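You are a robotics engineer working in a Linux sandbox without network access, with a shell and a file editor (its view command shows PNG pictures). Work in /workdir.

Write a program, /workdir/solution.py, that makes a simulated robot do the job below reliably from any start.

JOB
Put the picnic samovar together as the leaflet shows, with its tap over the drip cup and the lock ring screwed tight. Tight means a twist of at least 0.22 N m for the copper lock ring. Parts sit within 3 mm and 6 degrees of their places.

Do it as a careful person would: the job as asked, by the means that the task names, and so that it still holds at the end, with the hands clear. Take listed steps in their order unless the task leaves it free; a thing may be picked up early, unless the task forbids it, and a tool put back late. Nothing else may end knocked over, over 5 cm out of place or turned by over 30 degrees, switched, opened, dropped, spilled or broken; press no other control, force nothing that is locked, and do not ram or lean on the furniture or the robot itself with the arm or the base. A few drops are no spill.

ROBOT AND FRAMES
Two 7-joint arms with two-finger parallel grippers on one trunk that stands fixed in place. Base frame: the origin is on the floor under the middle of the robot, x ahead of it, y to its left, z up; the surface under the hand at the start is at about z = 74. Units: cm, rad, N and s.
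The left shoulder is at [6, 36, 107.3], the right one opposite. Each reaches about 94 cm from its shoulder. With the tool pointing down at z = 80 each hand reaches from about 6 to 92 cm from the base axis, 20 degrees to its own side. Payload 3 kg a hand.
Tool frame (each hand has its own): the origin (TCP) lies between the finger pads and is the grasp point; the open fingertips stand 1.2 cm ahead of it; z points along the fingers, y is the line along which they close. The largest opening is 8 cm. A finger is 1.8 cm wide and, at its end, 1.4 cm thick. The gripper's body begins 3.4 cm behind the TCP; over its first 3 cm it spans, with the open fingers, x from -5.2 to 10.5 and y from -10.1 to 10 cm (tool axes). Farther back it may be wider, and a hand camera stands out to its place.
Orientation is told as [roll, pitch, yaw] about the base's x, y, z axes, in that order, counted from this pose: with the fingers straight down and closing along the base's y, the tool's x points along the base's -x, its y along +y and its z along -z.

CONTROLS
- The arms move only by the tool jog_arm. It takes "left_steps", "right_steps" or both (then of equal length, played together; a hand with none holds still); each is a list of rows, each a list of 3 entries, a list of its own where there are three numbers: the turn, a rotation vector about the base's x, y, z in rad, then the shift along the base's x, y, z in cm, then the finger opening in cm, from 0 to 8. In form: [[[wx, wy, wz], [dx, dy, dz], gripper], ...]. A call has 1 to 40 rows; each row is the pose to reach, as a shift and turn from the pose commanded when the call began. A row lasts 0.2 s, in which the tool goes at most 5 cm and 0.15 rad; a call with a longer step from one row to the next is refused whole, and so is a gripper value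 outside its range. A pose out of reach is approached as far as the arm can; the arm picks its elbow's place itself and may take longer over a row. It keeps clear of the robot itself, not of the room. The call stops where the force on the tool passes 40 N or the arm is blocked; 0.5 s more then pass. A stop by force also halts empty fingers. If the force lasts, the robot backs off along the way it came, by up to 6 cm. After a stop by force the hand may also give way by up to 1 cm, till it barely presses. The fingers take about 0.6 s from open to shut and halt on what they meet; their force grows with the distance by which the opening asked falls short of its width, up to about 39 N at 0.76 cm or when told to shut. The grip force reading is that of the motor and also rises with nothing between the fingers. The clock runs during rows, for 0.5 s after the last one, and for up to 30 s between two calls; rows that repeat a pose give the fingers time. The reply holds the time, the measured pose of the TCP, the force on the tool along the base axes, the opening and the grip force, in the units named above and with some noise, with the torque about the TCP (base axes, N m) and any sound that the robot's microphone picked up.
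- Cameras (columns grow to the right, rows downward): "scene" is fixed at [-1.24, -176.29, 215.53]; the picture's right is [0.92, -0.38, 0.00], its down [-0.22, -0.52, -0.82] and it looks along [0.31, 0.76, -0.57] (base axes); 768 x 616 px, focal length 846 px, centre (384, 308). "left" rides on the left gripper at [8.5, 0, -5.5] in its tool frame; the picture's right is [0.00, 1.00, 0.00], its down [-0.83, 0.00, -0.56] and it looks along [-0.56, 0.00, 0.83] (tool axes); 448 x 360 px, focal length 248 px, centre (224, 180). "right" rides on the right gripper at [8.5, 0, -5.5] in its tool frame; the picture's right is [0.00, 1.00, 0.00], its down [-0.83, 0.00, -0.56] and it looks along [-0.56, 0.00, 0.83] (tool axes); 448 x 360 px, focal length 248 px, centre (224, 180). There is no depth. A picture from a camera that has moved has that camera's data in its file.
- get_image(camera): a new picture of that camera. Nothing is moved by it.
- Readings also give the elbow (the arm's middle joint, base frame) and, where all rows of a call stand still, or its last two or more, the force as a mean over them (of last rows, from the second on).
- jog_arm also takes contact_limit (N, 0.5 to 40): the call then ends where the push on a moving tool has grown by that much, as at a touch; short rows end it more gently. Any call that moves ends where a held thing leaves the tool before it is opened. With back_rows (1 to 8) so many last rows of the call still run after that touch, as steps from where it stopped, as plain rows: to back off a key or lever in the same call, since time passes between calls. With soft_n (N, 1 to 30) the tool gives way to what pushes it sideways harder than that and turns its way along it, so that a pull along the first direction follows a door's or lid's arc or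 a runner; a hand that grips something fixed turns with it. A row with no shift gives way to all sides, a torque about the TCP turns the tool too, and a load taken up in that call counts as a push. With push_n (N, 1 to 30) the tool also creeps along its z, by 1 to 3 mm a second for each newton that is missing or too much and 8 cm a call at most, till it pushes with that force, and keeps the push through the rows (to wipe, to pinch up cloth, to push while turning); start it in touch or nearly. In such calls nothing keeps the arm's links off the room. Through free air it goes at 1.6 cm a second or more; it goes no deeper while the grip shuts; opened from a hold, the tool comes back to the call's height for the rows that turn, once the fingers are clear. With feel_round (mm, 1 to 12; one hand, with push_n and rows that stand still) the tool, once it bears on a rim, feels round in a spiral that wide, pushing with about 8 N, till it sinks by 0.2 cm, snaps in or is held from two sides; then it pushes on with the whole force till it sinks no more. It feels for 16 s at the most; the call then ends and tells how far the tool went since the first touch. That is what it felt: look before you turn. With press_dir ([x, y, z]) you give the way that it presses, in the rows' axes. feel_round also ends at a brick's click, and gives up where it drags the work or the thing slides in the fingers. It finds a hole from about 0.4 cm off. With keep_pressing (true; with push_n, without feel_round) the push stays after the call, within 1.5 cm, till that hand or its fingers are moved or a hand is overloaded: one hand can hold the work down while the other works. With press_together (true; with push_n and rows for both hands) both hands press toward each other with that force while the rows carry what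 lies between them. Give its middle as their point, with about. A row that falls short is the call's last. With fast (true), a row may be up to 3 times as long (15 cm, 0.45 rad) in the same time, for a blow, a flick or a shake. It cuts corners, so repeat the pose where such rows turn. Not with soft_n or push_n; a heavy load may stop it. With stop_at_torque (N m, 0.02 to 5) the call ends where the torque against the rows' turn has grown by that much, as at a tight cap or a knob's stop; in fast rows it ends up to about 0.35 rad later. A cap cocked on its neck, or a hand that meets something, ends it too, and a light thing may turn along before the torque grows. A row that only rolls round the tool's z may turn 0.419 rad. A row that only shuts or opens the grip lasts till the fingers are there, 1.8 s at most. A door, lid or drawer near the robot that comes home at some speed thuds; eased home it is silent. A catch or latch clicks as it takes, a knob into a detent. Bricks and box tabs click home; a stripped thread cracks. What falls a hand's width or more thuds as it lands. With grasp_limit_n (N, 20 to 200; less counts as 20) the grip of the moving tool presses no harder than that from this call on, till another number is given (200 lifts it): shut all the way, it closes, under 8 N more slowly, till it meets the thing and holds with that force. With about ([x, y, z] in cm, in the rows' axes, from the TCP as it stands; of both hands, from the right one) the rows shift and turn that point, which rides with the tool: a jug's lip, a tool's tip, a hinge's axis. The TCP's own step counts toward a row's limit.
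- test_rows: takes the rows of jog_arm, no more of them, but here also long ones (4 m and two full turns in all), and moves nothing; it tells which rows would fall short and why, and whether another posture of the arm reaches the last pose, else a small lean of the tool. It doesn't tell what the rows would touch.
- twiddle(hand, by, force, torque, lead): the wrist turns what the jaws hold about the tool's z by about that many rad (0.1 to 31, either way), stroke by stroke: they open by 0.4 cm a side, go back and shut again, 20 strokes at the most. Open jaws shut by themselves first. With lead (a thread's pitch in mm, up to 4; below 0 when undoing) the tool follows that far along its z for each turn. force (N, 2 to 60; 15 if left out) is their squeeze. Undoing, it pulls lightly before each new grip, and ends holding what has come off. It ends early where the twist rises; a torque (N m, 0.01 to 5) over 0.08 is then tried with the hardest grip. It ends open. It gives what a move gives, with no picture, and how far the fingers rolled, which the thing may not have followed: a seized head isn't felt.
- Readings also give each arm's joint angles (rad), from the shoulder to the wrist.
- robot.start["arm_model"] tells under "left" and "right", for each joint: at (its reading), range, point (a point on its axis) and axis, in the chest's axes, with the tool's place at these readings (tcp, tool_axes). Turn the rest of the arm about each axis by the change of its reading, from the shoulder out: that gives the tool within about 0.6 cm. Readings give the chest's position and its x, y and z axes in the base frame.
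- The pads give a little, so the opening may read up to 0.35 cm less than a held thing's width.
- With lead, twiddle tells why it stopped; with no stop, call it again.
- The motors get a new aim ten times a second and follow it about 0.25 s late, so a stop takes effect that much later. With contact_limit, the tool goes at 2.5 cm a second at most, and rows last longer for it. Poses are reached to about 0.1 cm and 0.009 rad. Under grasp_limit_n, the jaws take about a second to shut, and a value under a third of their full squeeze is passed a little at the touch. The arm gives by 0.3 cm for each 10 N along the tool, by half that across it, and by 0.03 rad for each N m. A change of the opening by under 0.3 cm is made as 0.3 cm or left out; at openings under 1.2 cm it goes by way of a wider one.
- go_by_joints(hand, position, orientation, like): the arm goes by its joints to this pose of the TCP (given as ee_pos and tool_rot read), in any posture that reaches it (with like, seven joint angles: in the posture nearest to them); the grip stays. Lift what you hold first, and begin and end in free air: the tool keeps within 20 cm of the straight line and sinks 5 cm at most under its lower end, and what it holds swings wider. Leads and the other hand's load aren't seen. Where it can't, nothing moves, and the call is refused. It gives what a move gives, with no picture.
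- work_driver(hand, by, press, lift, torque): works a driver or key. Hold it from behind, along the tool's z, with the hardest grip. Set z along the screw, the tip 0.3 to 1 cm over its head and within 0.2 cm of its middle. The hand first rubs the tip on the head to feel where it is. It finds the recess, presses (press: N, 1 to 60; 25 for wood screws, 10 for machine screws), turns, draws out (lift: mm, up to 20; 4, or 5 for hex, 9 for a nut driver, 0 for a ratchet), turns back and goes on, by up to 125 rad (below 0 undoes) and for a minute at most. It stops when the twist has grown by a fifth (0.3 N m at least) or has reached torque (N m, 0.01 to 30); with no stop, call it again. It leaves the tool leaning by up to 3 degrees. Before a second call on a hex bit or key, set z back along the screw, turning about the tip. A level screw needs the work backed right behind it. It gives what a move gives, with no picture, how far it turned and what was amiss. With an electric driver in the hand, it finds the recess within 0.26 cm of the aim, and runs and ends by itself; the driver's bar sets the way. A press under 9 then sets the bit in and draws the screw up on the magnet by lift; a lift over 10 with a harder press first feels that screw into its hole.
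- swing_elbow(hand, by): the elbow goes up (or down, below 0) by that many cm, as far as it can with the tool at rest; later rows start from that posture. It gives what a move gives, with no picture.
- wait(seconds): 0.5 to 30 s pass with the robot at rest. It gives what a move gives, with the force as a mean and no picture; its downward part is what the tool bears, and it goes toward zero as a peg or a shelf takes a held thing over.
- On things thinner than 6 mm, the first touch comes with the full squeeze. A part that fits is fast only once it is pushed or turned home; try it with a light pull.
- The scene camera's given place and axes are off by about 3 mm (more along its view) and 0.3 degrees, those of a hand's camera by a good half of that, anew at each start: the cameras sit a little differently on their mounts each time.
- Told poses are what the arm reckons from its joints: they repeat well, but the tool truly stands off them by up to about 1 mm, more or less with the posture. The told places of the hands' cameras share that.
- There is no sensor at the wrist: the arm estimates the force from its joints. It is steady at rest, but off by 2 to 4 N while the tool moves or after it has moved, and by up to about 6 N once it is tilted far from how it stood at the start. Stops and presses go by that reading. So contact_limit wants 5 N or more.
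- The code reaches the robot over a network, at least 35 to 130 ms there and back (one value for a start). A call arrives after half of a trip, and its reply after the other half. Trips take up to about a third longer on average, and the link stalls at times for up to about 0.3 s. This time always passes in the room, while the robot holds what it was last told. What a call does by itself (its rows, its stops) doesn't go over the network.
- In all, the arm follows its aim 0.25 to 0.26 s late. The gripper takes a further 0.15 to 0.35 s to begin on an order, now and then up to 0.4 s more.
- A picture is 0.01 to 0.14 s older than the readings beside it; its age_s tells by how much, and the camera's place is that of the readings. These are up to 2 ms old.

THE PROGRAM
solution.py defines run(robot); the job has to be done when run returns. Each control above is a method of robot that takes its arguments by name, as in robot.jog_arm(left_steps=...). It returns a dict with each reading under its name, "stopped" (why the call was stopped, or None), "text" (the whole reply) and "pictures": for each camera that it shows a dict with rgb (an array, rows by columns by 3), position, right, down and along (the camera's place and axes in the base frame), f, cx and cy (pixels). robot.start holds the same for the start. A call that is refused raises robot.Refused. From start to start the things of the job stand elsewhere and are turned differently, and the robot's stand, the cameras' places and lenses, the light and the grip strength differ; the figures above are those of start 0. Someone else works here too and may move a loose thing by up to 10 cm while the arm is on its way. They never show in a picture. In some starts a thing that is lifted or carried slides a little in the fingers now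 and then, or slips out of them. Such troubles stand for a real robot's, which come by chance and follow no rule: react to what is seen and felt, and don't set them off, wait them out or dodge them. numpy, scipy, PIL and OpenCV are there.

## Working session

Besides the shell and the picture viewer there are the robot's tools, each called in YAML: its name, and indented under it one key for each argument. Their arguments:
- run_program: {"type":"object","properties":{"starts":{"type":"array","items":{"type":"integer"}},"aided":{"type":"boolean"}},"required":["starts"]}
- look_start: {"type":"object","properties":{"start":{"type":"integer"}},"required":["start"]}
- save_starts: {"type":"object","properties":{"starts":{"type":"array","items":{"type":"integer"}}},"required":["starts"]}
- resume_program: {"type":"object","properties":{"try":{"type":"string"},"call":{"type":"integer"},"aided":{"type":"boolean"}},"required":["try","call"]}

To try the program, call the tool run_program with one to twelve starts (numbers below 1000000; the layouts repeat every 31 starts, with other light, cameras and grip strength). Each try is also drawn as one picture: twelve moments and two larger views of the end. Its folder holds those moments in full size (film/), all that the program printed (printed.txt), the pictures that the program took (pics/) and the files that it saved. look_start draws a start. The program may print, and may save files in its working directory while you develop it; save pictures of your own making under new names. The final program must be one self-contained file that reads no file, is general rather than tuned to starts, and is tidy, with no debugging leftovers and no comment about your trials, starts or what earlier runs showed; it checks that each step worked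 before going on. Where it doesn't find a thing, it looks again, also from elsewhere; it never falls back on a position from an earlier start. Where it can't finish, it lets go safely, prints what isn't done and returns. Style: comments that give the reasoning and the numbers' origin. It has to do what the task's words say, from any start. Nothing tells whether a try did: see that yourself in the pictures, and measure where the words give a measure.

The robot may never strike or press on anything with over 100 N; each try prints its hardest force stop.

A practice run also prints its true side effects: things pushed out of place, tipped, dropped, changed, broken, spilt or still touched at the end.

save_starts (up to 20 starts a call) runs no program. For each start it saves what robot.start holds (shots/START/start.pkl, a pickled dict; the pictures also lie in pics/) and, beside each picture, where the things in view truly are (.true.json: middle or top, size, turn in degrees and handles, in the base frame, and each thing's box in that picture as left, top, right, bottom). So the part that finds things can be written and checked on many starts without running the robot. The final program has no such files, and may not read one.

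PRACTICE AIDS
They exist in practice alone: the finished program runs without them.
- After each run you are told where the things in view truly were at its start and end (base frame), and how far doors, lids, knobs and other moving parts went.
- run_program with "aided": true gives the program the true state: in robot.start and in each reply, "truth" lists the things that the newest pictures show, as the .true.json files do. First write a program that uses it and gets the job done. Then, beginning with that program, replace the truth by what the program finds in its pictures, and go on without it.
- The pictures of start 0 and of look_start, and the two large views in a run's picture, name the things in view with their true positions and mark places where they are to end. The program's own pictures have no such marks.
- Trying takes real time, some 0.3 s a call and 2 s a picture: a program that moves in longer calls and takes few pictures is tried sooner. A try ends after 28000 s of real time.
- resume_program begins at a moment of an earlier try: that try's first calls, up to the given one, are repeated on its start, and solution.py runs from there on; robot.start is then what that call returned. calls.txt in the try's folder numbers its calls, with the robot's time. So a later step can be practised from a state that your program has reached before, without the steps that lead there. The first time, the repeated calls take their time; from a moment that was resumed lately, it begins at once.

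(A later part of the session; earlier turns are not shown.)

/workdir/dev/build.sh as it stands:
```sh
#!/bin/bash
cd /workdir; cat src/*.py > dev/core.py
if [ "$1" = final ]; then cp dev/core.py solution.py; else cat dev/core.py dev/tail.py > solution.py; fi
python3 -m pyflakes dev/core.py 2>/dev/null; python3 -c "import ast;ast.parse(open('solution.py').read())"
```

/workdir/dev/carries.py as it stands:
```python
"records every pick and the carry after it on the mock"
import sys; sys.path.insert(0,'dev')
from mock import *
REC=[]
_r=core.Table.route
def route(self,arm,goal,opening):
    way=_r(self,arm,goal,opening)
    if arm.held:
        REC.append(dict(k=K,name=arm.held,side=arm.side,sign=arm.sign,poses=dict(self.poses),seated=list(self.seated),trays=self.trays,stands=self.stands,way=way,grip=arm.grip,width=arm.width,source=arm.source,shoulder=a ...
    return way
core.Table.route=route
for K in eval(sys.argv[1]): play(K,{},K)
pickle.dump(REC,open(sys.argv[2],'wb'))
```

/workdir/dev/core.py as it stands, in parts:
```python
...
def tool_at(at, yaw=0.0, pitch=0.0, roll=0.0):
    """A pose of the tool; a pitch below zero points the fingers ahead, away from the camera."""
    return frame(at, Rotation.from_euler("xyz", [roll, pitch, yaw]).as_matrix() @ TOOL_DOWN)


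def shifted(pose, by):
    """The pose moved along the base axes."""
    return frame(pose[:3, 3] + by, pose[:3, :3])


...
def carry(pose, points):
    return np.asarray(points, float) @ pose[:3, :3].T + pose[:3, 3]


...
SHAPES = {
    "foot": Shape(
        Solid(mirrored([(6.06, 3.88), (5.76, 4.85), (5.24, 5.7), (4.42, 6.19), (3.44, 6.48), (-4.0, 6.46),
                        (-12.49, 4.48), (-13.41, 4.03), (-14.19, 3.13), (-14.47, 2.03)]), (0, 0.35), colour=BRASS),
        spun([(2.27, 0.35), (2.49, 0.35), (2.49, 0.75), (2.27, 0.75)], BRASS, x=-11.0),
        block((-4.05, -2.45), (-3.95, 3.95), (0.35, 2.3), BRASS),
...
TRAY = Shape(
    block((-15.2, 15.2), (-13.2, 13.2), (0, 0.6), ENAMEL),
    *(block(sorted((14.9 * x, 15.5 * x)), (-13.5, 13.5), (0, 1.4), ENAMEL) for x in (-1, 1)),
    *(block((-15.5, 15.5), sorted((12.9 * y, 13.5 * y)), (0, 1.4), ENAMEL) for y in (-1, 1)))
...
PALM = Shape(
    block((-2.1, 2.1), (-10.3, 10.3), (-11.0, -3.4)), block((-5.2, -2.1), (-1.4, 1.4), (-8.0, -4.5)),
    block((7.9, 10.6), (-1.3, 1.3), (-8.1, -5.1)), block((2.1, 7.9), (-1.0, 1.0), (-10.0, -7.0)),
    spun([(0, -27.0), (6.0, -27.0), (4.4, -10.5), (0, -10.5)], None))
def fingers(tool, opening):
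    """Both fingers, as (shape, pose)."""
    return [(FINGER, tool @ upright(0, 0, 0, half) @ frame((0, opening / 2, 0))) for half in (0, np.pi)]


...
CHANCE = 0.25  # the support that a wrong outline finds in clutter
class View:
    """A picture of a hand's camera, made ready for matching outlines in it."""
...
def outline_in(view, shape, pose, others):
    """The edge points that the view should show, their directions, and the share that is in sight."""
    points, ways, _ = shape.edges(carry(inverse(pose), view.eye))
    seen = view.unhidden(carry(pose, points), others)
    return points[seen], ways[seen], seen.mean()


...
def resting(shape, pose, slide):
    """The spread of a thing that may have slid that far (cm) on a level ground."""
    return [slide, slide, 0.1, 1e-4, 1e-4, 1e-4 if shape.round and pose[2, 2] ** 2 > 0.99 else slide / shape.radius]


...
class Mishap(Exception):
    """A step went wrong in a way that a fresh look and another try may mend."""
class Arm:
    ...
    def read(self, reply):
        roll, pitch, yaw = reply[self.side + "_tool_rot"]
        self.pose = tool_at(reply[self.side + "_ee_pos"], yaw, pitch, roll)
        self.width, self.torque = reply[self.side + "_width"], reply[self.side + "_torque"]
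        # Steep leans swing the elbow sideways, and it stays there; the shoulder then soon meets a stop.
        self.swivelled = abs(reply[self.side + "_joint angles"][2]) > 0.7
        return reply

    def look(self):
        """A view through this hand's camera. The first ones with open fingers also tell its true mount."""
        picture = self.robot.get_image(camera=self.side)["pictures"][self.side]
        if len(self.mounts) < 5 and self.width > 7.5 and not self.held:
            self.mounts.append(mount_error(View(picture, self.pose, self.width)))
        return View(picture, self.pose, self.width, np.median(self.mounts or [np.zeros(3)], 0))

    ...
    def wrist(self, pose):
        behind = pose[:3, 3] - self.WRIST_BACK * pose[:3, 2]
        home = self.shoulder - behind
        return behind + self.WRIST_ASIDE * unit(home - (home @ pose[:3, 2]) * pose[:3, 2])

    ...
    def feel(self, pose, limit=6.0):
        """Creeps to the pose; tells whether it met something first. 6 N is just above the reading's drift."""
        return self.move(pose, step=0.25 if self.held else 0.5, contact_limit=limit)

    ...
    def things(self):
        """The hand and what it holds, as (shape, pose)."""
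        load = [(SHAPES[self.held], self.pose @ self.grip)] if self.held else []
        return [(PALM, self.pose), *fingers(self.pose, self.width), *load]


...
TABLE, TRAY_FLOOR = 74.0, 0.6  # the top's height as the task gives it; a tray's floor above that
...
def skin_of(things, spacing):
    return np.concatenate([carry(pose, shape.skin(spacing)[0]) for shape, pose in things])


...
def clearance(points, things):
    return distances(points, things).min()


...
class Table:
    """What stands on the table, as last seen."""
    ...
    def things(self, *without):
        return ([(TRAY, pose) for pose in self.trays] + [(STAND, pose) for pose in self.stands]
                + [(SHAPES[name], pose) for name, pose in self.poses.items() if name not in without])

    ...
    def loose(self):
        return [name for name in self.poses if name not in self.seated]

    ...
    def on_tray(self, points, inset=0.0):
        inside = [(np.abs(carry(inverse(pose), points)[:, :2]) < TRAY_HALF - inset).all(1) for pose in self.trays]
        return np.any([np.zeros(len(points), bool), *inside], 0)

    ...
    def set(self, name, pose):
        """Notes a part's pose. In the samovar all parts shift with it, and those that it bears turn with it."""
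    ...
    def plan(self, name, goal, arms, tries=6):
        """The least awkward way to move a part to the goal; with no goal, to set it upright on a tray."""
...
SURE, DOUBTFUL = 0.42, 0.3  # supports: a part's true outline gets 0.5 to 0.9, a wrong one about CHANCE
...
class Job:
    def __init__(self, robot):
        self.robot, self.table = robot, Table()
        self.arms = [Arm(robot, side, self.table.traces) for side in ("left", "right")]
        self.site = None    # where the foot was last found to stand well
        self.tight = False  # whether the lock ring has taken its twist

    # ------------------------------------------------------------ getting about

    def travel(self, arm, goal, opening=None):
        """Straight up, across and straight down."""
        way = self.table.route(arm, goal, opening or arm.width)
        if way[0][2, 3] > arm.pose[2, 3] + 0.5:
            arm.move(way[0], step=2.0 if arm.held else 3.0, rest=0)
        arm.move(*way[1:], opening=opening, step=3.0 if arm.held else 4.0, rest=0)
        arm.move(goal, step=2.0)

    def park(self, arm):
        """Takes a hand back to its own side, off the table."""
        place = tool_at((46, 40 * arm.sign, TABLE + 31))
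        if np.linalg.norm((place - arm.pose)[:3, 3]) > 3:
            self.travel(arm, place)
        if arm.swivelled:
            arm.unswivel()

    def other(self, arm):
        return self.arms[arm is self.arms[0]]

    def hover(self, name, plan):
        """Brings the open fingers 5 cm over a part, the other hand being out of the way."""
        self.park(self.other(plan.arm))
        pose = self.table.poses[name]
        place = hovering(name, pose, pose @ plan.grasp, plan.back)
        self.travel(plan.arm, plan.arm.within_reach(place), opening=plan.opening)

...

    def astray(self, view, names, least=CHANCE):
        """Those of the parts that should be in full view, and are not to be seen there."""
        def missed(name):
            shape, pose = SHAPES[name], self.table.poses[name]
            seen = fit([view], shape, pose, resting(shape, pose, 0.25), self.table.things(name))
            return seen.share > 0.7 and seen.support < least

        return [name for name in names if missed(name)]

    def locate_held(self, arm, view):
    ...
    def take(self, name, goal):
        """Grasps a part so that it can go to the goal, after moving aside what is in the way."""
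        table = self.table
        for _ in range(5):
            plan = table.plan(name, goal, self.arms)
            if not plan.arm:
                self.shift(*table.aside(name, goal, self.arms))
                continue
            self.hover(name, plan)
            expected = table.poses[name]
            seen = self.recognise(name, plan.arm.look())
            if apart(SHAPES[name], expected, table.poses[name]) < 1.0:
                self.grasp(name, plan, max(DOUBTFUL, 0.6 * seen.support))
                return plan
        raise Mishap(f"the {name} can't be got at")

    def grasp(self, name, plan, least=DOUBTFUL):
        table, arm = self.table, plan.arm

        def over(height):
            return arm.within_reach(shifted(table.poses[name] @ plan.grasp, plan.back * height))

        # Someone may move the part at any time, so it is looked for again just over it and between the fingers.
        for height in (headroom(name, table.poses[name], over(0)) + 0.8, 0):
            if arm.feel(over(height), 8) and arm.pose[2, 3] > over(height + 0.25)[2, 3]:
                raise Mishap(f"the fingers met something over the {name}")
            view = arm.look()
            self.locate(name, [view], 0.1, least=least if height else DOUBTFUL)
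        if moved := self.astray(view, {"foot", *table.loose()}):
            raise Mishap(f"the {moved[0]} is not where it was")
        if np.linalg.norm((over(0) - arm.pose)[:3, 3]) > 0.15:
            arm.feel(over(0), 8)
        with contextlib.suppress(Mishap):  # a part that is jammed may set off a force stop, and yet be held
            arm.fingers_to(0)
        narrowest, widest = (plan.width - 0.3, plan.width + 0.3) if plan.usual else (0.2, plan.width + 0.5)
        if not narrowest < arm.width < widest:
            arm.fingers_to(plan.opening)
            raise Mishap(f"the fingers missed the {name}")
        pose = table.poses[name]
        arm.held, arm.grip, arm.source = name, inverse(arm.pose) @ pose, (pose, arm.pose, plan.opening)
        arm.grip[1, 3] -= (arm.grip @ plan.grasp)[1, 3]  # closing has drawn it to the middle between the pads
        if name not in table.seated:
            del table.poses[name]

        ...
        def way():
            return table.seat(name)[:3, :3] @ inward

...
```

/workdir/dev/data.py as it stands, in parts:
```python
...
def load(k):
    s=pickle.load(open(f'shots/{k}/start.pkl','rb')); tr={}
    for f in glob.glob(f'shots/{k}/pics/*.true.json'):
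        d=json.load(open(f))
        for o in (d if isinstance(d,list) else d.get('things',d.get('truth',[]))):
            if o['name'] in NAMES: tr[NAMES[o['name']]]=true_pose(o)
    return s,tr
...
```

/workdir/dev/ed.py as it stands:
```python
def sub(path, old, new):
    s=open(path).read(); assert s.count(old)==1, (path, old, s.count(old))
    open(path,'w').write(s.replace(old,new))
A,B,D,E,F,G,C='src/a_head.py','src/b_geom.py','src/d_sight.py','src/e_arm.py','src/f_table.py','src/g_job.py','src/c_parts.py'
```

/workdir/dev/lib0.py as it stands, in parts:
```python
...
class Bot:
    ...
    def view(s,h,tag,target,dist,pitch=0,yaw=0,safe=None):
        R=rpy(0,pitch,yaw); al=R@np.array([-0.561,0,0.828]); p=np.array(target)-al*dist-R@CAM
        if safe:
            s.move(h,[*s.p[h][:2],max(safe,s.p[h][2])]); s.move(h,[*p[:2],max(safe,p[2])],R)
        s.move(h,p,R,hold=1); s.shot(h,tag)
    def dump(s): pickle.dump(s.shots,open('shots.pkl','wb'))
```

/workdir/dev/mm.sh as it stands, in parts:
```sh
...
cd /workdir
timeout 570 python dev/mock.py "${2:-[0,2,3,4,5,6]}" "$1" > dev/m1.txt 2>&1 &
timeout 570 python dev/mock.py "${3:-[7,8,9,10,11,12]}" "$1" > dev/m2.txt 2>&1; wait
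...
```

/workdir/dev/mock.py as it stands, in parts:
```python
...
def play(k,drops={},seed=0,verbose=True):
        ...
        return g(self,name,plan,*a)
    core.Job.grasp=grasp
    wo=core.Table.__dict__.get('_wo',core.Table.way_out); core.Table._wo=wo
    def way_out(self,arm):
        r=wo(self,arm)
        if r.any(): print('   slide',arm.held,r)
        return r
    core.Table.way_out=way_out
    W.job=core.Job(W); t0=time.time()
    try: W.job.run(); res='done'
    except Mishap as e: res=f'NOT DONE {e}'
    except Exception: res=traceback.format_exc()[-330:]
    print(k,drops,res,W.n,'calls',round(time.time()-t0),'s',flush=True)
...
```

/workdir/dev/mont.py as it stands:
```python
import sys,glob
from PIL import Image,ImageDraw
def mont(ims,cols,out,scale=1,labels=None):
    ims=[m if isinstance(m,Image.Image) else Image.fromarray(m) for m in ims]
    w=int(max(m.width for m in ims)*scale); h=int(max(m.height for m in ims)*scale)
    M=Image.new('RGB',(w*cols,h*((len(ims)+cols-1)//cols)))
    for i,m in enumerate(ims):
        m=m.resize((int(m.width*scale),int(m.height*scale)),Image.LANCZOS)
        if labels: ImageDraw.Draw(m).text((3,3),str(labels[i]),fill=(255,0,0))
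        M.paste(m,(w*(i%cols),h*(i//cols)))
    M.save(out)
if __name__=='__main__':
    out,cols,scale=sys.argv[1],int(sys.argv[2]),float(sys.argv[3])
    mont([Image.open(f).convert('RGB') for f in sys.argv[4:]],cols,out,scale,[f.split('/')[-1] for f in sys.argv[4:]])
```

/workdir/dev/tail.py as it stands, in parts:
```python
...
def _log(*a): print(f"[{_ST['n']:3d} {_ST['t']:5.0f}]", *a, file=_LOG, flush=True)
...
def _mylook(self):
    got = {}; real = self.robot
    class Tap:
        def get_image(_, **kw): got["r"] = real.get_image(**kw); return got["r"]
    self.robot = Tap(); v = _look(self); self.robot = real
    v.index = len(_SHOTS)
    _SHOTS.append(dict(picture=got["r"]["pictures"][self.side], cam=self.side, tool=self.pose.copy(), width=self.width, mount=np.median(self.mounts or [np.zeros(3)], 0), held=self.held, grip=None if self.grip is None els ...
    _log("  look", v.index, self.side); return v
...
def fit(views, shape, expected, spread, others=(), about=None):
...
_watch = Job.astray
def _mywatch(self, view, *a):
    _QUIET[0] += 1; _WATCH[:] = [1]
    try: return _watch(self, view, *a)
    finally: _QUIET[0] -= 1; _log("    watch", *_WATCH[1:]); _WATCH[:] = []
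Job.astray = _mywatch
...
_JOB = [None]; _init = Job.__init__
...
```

```bash
cd /workdir && python3 - <<'E'
s=open('dev/mock.py').read()
s=s.replace("    W.job=core.Job(W)","    core.Job.tighten=lambda self: setattr(self,'tight',True)\n    W.job=core.Job(W)")
open('dev/mock.py','w').write(s)
E
(OMP_NUM_THREADS=1 timeout 400 python3 dev/carries.py "[0,1,2,3,5,6]" /tmp/c1.pkl & OMP_NUM_THREADS=1 timeout 400 python3 dev/carries.py "[7,8,9,12,13,14]" /tmp/c2.pkl; wait) | grep -v "set down"
cat > dev/risk.py <<'E'
import sys; sys.path.insert(0,'dev')
from data import *
import collections
R=pickle.load(open('/tmp/c1.pkl','rb'))+pickle.load(open('/tmp/c2.pkl','rb'))
rng=np.random.default_rng(0); out=[]
for r in R:
    T=Table(); T.poses,T.seated,T.trays,T.stands=r['poses'],r['seated'],r['trays'],r['stands']
    pts=np.concatenate([skin_of([(PALM,p),*fingers(p,r['width']),(SHAPES[r['name']],p@r['grip'])],1.0) for p in r['way'][::2]])
    pts=pts[pts[:,2]<92]; home,tool,op=r['source']
    here=skin_of([(PALM,tool),*fingers(tool,op),(SHAPES[r['name']],home)],1.0)
    r['risk']={}
    for n in T.loose():
        hit=tot=0
        for _ in range(60):
            a,d=rng.uniform(0,6.28),rng.uniform(4,10); p=shifted(T.poses[n],(d*np.cos(a),d*np.sin(a),0)); sk=skin_of([(SHAPES[n],p)],1.0)
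            if not T.on_tray(p[None,:3,3],3)[0] or clearance(sk,[t for t in T.things(n) if t[0] is not TRAY])<0.5 or clearance(here,[(SHAPES[n],p)])<0.3: continue
            tot+=1; hit+=clearance(pts,[(SHAPES[n],p)])<0.05
        if hit: r['risk'][n]=hit/tot
pickle.dump(R,open('/tmp/c.pkl','wb'))
C=collections.Counter()
for r in R:
    for n,v in r['risk'].items(): C[r['name'],n]+=v/12
for k,v in sorted(C.items(),key=lambda e:-e[1]): print(k,round(v,2))
print('per moved part',sum(C.values())/11)
E
time python3 dev/risk.py
```

```text
7 {} done 190 calls 24 s
0 {} done 195 calls 28 s
8 {} done 190 calls 24 s
1 {} done 190 calls 31 s
9 {} done 192 calls 28 s
2 {} done 193 calls 33 s
12 {} done 190 calls 33 s
3 {} done 193 calls 28 s
13 {} done 188 calls 25 s
5 {} done 174 calls 27 s
14 {} done 188 calls 30 s
6 {} done 191 calls 26 s
('crown', 'cover') 0.74
('lid', 'pot') 0.51
('tank', 'key') 0.42
('crown', 'pot') 0.27
('drawer', 'pot') 0.09
('cup', 'tank') 0.03
('lid', 'cover') 0.02
('grate', 'key') 0.02
('lid', 'crown') 0.01
per moved part 0.19100206060158137
real	0m14.074s
user	0m14.218s
sys	0m0.040s
```

```bash
cd /workdir && cat > dev/risk2.py <<'E'
import sys; sys.path.insert(0,'dev')
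from data import *
R=pickle.load(open('/tmp/c.pkl','rb'))
def cam(tool,op=8):
    A=tool[:3,:3]; pic=dict(rgb=np.zeros((360,448,3),np.uint8),position=carry(tool,(8.5,0,-5.5)),right=A@[0,1,0],down=A@[-0.83,0,-0.56],along=A@[-0.56,0,0.83],f=248,cx=224,cy=180)
    return View(pic,tool,op)
for x,dy,z,yaw in [(55,36,36,0.35),(55,36,36,0.7),(58,36,33,0.5),(52,40,36,0.6),(46,45,36,0.6),(55,32,36,0.5),(55,40,40,0.6)]:
    rows=[]
    for r in R:
        T=Table(); T.poses,T.seated,T.trays,T.stands=r['poses'],r['seated'],r['trays'],r['stands']
        home,tool,op=r['source']; s=-r['sign']
        v=cam(tool_at((x,s*min(s*tool[1,3]+dy,40),TABLE+z),-s*yaw))
        hand=[(PALM,tool),*fingers(tool,op),(SHAPES[r['name']],home)]
        for n,w in r['risk'].items():
            rows.append((w,outline_in(v,SHAPES[n],T.poses[n],T.things(n)+hand)[2],r['name'],n))
    w,sh=np.array([q[:2] for q in rows]).T
    print((x,dy,z,yaw),[round(w[sh<t].sum()/w.sum(),2) for t in (0.2,0.3,0.4,0.5,0.7)],[(q[2],q[3],round(q[1],1)) for q in rows if q[1]<0.4 and q[0]>0.1][:8])
E
python3 dev/risk2.py | sed 's/np.float64//g'
```

```text
(55, 36, 36, 0.35) [(0.0), (0.0), (0.01), (0.01), (0.02)] []
(55, 36, 36, 0.7) [(0.0), (0.0), (0.0), (0.0), (0.01)] []
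(58, 36, 33, 0.5) [(0.0), (0.01), (0.01), (0.02), (0.03)] []
(52, 40, 36, 0.6) [(0.0), (0.0), (0.0), (0.0), (0.02)] []
(46, 45, 36, 0.6) [(0.11), (0.2), (0.31), (0.34), (0.37)] [('crown', 'cover', (0.0)), ('crown', 'cover', (0.0)), ('crown', 'cover', (0.2)), ('crown', 'cover', (0.0)), ('crown', 'cover', (0.3)), ('crown', 'cover', (0.4)), ('lid', 'cover', (0.1)), ('crown', 'cover', (0.3))]
(55, 32, 36, 0.5) [(0.0), (0.0), (0.0), (0.0), (0.02)] []
(55, 40, 40, 0.6) [(0.0), (0.0), (0.0), (0.01), (0.02)] []
```

```bash
cd /workdir && python3 - <<'E'
import sys; sys.path.insert(0,'dev')
from ed import *
sub(G,'''        self.site = None    # where the foot was last found to stand well
        self.tight = False  # whether the lock ring has taken its twist
''','''        self.site = None      # where the foot was last found to stand well
        self.tight = False    # whether the lock ring has taken its twist
        self.put_off = set()  # the parts whose taking watch() has already broken off once
''')
sub(G,'''    def astray(self, view, names, least=CHANCE):
        """Those of the parts that should be in full view, and are not to be seen there."""
        def missed(name):
            shape, pose = SHAPES[name], self.table.poses[name]
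            seen = fit([view], shape, pose, resting(shape, pose, 0.25), self.table.things(name))
            return seen.share > 0.7 and seen.support < least

        return [name for name in names if missed(name)]
''','''    def astray(self, view, names, least=CHANCE, hand=()):
        """Those of the parts that should be in full view, and are not to be seen there."""
        def missed(name):
            shape, pose = SHAPES[name], self.table.poses[name]
            seen = fit([view], shape, pose, resting(shape, pose, 0.25), [*self.table.things(name), *hand])
            return seen.share > 0.7 and seen.support < least

        return [name for name in names if missed(name)]

    def watch(self, name, arm):
        """Has the free hand make sure that a part's neighbours are where they were, before that arm carries it off.

        A load goes low and round them, so it would sweep along one that has been moved; and from down there the
        carrying hand's camera doesn't show the way. 40 cm aside, the free hand is clear of the other arm and sees
        all between the two. A miss leads to a survey, which is then trusted over this view from afar."""
        table, watcher = self.table, self.other(arm)
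        near = [other for other in table.loose()  # 35 cm take in a whole tray
                if other != name and np.linalg.norm((table.poses[other] - arm.pose)[:2, 3]) < 35]
        if not near or name in self.put_off:
            return
        y = min(max(watcher.sign * place[1] for place in (arm.pose[:3, 3], arm.wrist(arm.pose))) + 40, 52)
        self.travel(watcher, tool_at((52, watcher.sign * y, TABLE + 36), -0.6 * watcher.sign), opening=8)
        moved = self.astray(watcher.look(), near, hand=arm.things())
        self.park(watcher)
        if moved:
            self.put_off.add(name)
            raise Mishap(f"the {moved[0]} is not where it was")
''')
sub(G,'''                self.grasp(name, plan, max(DOUBTFUL, 0.6 * seen.support))
''','''                self.close_in(name, plan, max(DOUBTFUL, 0.6 * seen.support))
                self.watch(name, plan.arm)
                self.grasp(name, plan)
''')
sub(G,'''    def grasp(self, name, plan, least=DOUBTFUL):
        table, arm = self.table, plan.arm
''','''    def close_in(self, name, plan, least=DOUBTFUL):
        """Lowers the open fingers from over a part till they are round it."""
        table, arm = self.table, plan.arm
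''')
sub(G,'''            arm.feel(over(0), 8)
        with contextlib''','''            arm.feel(over(0), 8)

    def grasp(self, name, plan):
        """Shuts the fingers that are round a part, and makes sure by their opening that they hold it."""
        table, arm = self.table, plan.arm
        with contextlib''')
sub(G,'''            self.hover(name, plan)
            self.grasp(name, plan)
''','''            self.hover(name, plan)
            self.close_in(name, plan)
            self.grasp(name, plan)
''')
sub('dev/tail.py','def _mywatch(self, view, *a):','def _mywatch(self, view, *a, **k):')
sub('dev/tail.py','try: return _watch(self, view, *a)','try: return _watch(self, view, *a, **k)')
sub('dev/tail.py','_log("    watch", *_WATCH[1:])','_log("    FARWATCH" if k else "    watch", view.index, *_WATCH[1:]); _SHOTS[view.index]["far"] = bool(k)')
sub('dev/tail.py','call=_ST["n"], fits=[]','call=_ST["n"], hands=[(a.pose.copy(), a.width) for a in _JOB[0].arms if a is not self], fits=[]')
E
sh dev/build.sh; python3 dev/mock.py "[1]"
```

```text
   set down foot tilt 0.0 -> 0.0
1 {} done 229 calls 33 s
```

run_program:
  starts: [116,150,151,152]

```text
start 116: the program ran to its end; ended at 787 s after 426 calls; force stops 0; side effects: none; picture: runs/089_start116/film.png
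truly, at the start (base frame, cm): samovar foot middle [78.8, -7.0, 77.0], turned -69.0 degrees; ash drawer middle [63.7, -39.7, 75.6], turned -84.0 degrees; samovar tank middle [78.0, 25.2, 82.5], turned -93.0 degrees; iron grate middle [73.3, 12.9, 76.0], turned -93.0 degrees; samovar ring lid middle [83.3, -48.1, 75.9], turned -84.0 degrees; tap key middle [64.3, 13.3, 77.2], turned -93.0 degrees; brass drip cup middle [64.1, 20.3, 75.9], turned -93.0 degrees; samovar crown middle [73.5, -51.2, 76.1], turned -84.0 degrees; blue china cover middle [65.0, -51.7, 76.1], turned -84.0 degrees; blue china pot middle [76.4, -36.6, 77.5], turned -84.0 degrees; copper lock ring middle [64.2, 28.8, 75.2], turned -93.0 degrees; samovar tank tray middle [74.7, 21.3, 74.9], turned -93.0 degrees; china teapot tray middle [74.1, -43.1, 74.7], turned -84.0 degrees
truly, at the end (base frame, cm): samovar foot middle [71.1, -2.0, 77.0], turned -76.0 degrees; ash drawer middle [75.8, -3.0, 75.4], turned -76.0 degrees; samovar tank middle [72.4, -1.8, 87.1], turned -76.0 degrees; samovar ring lid middle [75.2, -1.0, 91.2], turned -106.0 degrees; tap key middle [66.9, -3.2, 84.4], turned -76.0 degrees; brass drip cup middle [64.7, -3.7, 75.7], turned -168.0 degrees; samovar crown middle [75.2, -1.1, 95.2], turned -10.0 degrees; blue china cover middle [75.2, -1.1, 102.6], turned -40.0 degrees; blue china pot middle [75.2, -0.8, 98.8], turned -76.0 degrees; copper lock ring middle [75.2, -1.1, 93.1], turned -131.0 degrees
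the key is not where it was; trying again
the fingers met something over the lid; trying again
calls 426 time 787.3 pictures 101

start 150: the program ran to its end; ended at 622 s after 364 calls; force stops 0; side effects: none; picture: runs/089_start150/film.png
truly, at the start (base frame, cm): samovar foot middle [74.3, -0.6, 77.0], turned -75.0 degrees; ash drawer middle [64.0, -22.0, 75.6], turned -91.0 degrees; samovar tank middle [76.1, 37.4, 82.5], turned -87.0 degrees; iron grate middle [72.8, 24.7, 76.0], turned -87.0 degrees; samovar ring lid middle [82.3, -32.9, 75.9], turned -91.0 degrees; tap key middle [63.8, 24.2, 77.2], turned -87.0 degrees; brass drip cup middle [62.9, 31.2, 75.9], turned -87.0 degrees; samovar crown middle [72.3, -34.7, 76.1], turned -91.0 degrees; blue china cover middle [63.8, -34.0, 76.1], turned -91.0 degrees; blue china pot middle [77.0, -20.6, 77.5], turned -91.0 degrees; copper lock ring middle [62.1, 39.6, 75.2], turned -87.0 degrees; china teapot tray middle [73.9, -26.7, 74.7], turned -91.0 degrees; samovar tank tray middle [73.3, 33.3, 74.9], turned -87.0 degrees
truly, at the end (base frame, cm): samovar foot middle [68.4, 5.3, 77.0], turned -96.0 degrees; ash drawer middle [72.3, 2.7, 75.4], turned -96.0 degrees; samovar tank middle [69.7, 5.0, 87.1], turned -95.0 degrees; samovar ring lid middle [72.5, 4.8, 91.2], turned -39.0 degrees; tap key middle [64.1, 5.5, 84.4], turned -96.0 degrees; brass drip cup middle [61.8, 6.0, 75.7], turned -78.0 degrees; samovar crown middle [72.7, 4.8, 95.2], turned -130.0 degrees; blue china cover middle [72.7, 4.8, 102.6], turned -67.0 degrees; blue china pot middle [72.7, 5.0, 98.8], turned -95.0 degrees; copper lock ring middle [72.6, 4.8, 93.1], turned -113.0 degrees; china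 teapot tray middle [73.9, -26.7, 74.7], turned -91.0 degrees
calls 364 time 621.4 pictures 85

start 151: the program ran to its end; ended at 831 s after 499 calls; force stops 0; side effects: none; picture: runs/089_start151/film.png
truly, at the start (base frame, cm): samovar foot middle [72.4, -12.1, 77.0], turned -72.0 degrees; ash drawer middle [65.7, -37.8, 75.6], turned -92.0 degrees; samovar tank middle [77.3, 23.5, 82.5], turned -83.0 degrees; iron grate middle [74.7, 10.6, 76.0], turned -83.0 degrees; samovar ring lid middle [83.9, -48.9, 75.9], turned -92.0 degrees; tap key middle [65.8, 9.5, 77.2], turned -83.0 degrees; brass drip cup middle [64.4, 16.4, 75.9], turned -83.0 degrees; samovar crown middle [73.9, -50.6, 76.1], turned -92.0 degrees; blue china cover middle [65.4, -49.9, 76.1], turned -92.0 degrees; blue china pot middle [78.8, -36.5, 77.5], turned -92.0 degrees; copper lock ring middle [63.1, 24.8, 75.2], turned -83.0 degrees; samovar tank tray middle [74.7, 19.2, 74.9], turned -83.0 degrees; china teapot tray middle [75.6, -42.6, 74.7], turned -92.0 degrees
truly, at the end (base frame, cm): samovar foot middle [67.9, -6.4, 77.0], turned -84.0 degrees; ash drawer middle [72.4, -8.2, 75.4], turned -84.0 degrees; samovar tank middle [69.2, -6.3, 87.1], turned -85.0 degrees; samovar ring lid middle [72.2, -6.1, 91.2], turned -45.0 degrees; tap key middle [63.7, -6.9, 84.4], turned -83.0 degrees; brass drip cup middle [61.3, -7.2, 75.7], turned -91.0 degrees; samovar crown middle [72.2, -6.0, 95.2], turned -19.0 degrees; blue china cover middle [72.1, -6.0, 102.6], turned -56.0 degrees; blue china pot middle [72.1, -5.8, 98.8], turned -84.0 degrees; copper lock ring middle [72.1, -6.1, 93.1], turned -107.0 degrees
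the lid slipped out of the fingers; trying again
calls 499 time 830.8 pictures 113

start 152: the program ran to its end; ended at 780 s after 438 calls; force stops 0; side effects: none; picture: runs/089_start152/film.png
truly, at the start (base frame, cm): samovar foot middle [78.8, -9.4, 77.0], turned -92.0 degrees; ash drawer middle [62.4, -29.5, 75.6], turned -90.0 degrees; samovar tank middle [77.4, 33.0, 82.5], turned -85.0 degrees; iron grate middle [74.5, 20.1, 76.0], turned -85.0 degrees; samovar ring lid middle [80.9, -39.9, 75.9], turned -90.0 degrees; tap key middle [65.5, 19.3, 77.2], turned -85.0 degrees; brass drip cup middle [64.4, 26.2, 75.9], turned -85.0 degrees; samovar crown middle [71.0, -41.9, 76.1], turned -90.0 degrees; blue china cover middle [62.5, -41.5, 76.1], turned -90.0 degrees; blue china pot middle [75.3, -27.7, 77.5], turned -90.0 degrees; copper lock ring middle [63.3, 34.6, 75.2], turned -85.0 degrees; china teapot tray middle [72.4, -33.9, 74.7], turned -90.0 degrees; samovar tank tray middle [74.7, 28.7, 74.9], turned -85.0 degrees
truly, at the end (base frame, cm): samovar foot middle [71.5, -0.9, 77.0], turned -106.0 degrees; ash drawer middle [74.9, -4.2, 75.4], turned -107.0 degrees; samovar tank middle [72.7, -1.5, 87.1], turned -106.0 degrees; samovar ring lid middle [75.5, -2.2, 91.2], turned -44.0 degrees; tap key middle [67.3, 0.1, 84.4], turned -107.0 degrees; brass drip cup middle [65.1, 0.9, 75.7], turned -86.0 degrees; samovar crown middle [75.6, -2.3, 95.2], turned -1.0 degrees; blue china cover middle [75.6, -2.2, 102.6], turned -60.0 degrees; blue china pot middle [75.5, -2.0, 98.8], turned -106.0 degrees; copper lock ring middle [75.5, -2.3, 93.1], turned -123.0 degrees; china teapot tray middle [72.4, -33.9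, 74.7], turned -90.0 degrees; samovar tank tray middle [74.7, 28.7, 74.9], turned -85.0 degrees
the pot is not where it was; trying again
calls 438 time 780.1 pictures 100
```

```bash
cd /workdir && cp dev/solution_v3.py solution.py; for s in 116 150 151 152; do echo == $s; grep -E "FARWATCH|MISHAP" runs/089_start$s/log.txt | cut -c1-170; done
```

```text
== 116
[ 22    55]     FARWATCH 6 pot:0.47/1.0 cup:0.41/1.0 key:0.22/0.9
[ 67   143]     FARWATCH 17 tank:0.40/0.6 grate:0.61/1.0 key:0.33/0.9
[ 96   186]     FARWATCH 24 lid:0.73/0.7 pot:0.61/1.0
[124   235]     FARWATCH 31 ring:0.59/1.0 key:0.43/0.8
[150   271]     FARWATCH 38 ring:0.43/1.0 key:0.42/0.9
[179   315]     FARWATCH 45 ring:0.93/1.0
[249   446]     FARWATCH 63 cover:0.69/1.0 crown:0.62/0.7 pot:0.52/1.0
[363   687]     FARWATCH 83 cover:0.73/1.0 pot:0.59/1.0
[387   725]     FARWATCH 90 cover:0.63/0.8
== 150
[ 22    56]     FARWATCH 6 lid:0.73/1.0 pot:0.53/1.0 key:0.45/0.9 cup:0.59/1.0 drawer:0.65/1.0
[ 45    90]     FARWATCH 11 tank:0.48/0.6 grate:0.65/1.0 key:0.54/0.9
[ 73   131]     FARWATCH 18 lid:0.50/0.6 pot:0.50/1.0
[101   176]     FARWATCH 25 ring:0.91/1.0 key:0.61/0.9
[126   212]     FARWATCH 32 ring:0.94/1.0 key:0.54/0.9
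[152   249]     FARWATCH 39
[186   300]     FARWATCH 47 pot:0.44/1.0 crown:0.43/0.5 cover:0.61/1.0
[294   516]     FARWATCH 67 pot:0.54/1.0 cover:0.74/1.0
[319   551]     FARWATCH 74 cover:0.46/1.0
== 151
[ 26    62]     FARWATCH 6 tank:0.45/1.0 cup:0.54/1.0 grate:0.53/1.0 drawer:0.51/1.0 key:0.38/0.9
[ 51   101]     FARWATCH 11 tank:0.46/0.6 grate:0.65/1.0 key:0.48/0.9
[ 79   143]     FARWATCH 18 lid:0.49/0.6 pot:0.34/1.0
[107   190]     FARWATCH 25 ring:0.73/1.0 key:0.51/0.7
[132   225]     FARWATCH 32 ring:0.77/1.0 key:0.42/0.9
[161   269]     FARWATCH 39 ring:0.89/1.0
[194   316]     FARWATCH 47 pot:0.32/1.0 cover:0.62/0.9
[200   327] MISHAP in put the lid slipped out of the fingers
[269   434]     FARWATCH 63 pot:0.34/0.9 cover:0.65/0.8
[302   481]     FARWATCH 71 pot:0.44/0.6 cover:0.40/0.2
[436   738]     FARWATCH 95 pot:0.44/1.0 cover:0.73/1.0
[460   774]     FARWATCH 102 cover:0.51/1.0
== 152
[ 24    60]     FARWATCH 6 key:0.41/0.9 crown:0.35/0.6 grate:0.65/1.0 drawer:0.55/1.0
[ 49   102]     FARWATCH 11 tank:0.30/0.7 key:0.42/0.9 grate:0.57/1.0
[ 77   141]     FARWATCH 18 lid:0.47/0.6 pot:0.37/1.0
[106   189]     FARWATCH 25 ring:0.56/1.0 key:0.45/0.6
[131   223]     FARWATCH 32 ring:0.63/1.0 key:0.42/0.9
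[157   260]     FARWATCH 39
[190   312]     FARWATCH 47 pot:0.35/1.0 cover:0.64/1.0 crown:0.41/0.3
[327   589]     FARWATCH 71 pot:0.48/1.0 cover:0.62/1.0
[397   721]     FARWATCH 89 cover:0.57/1.0
```

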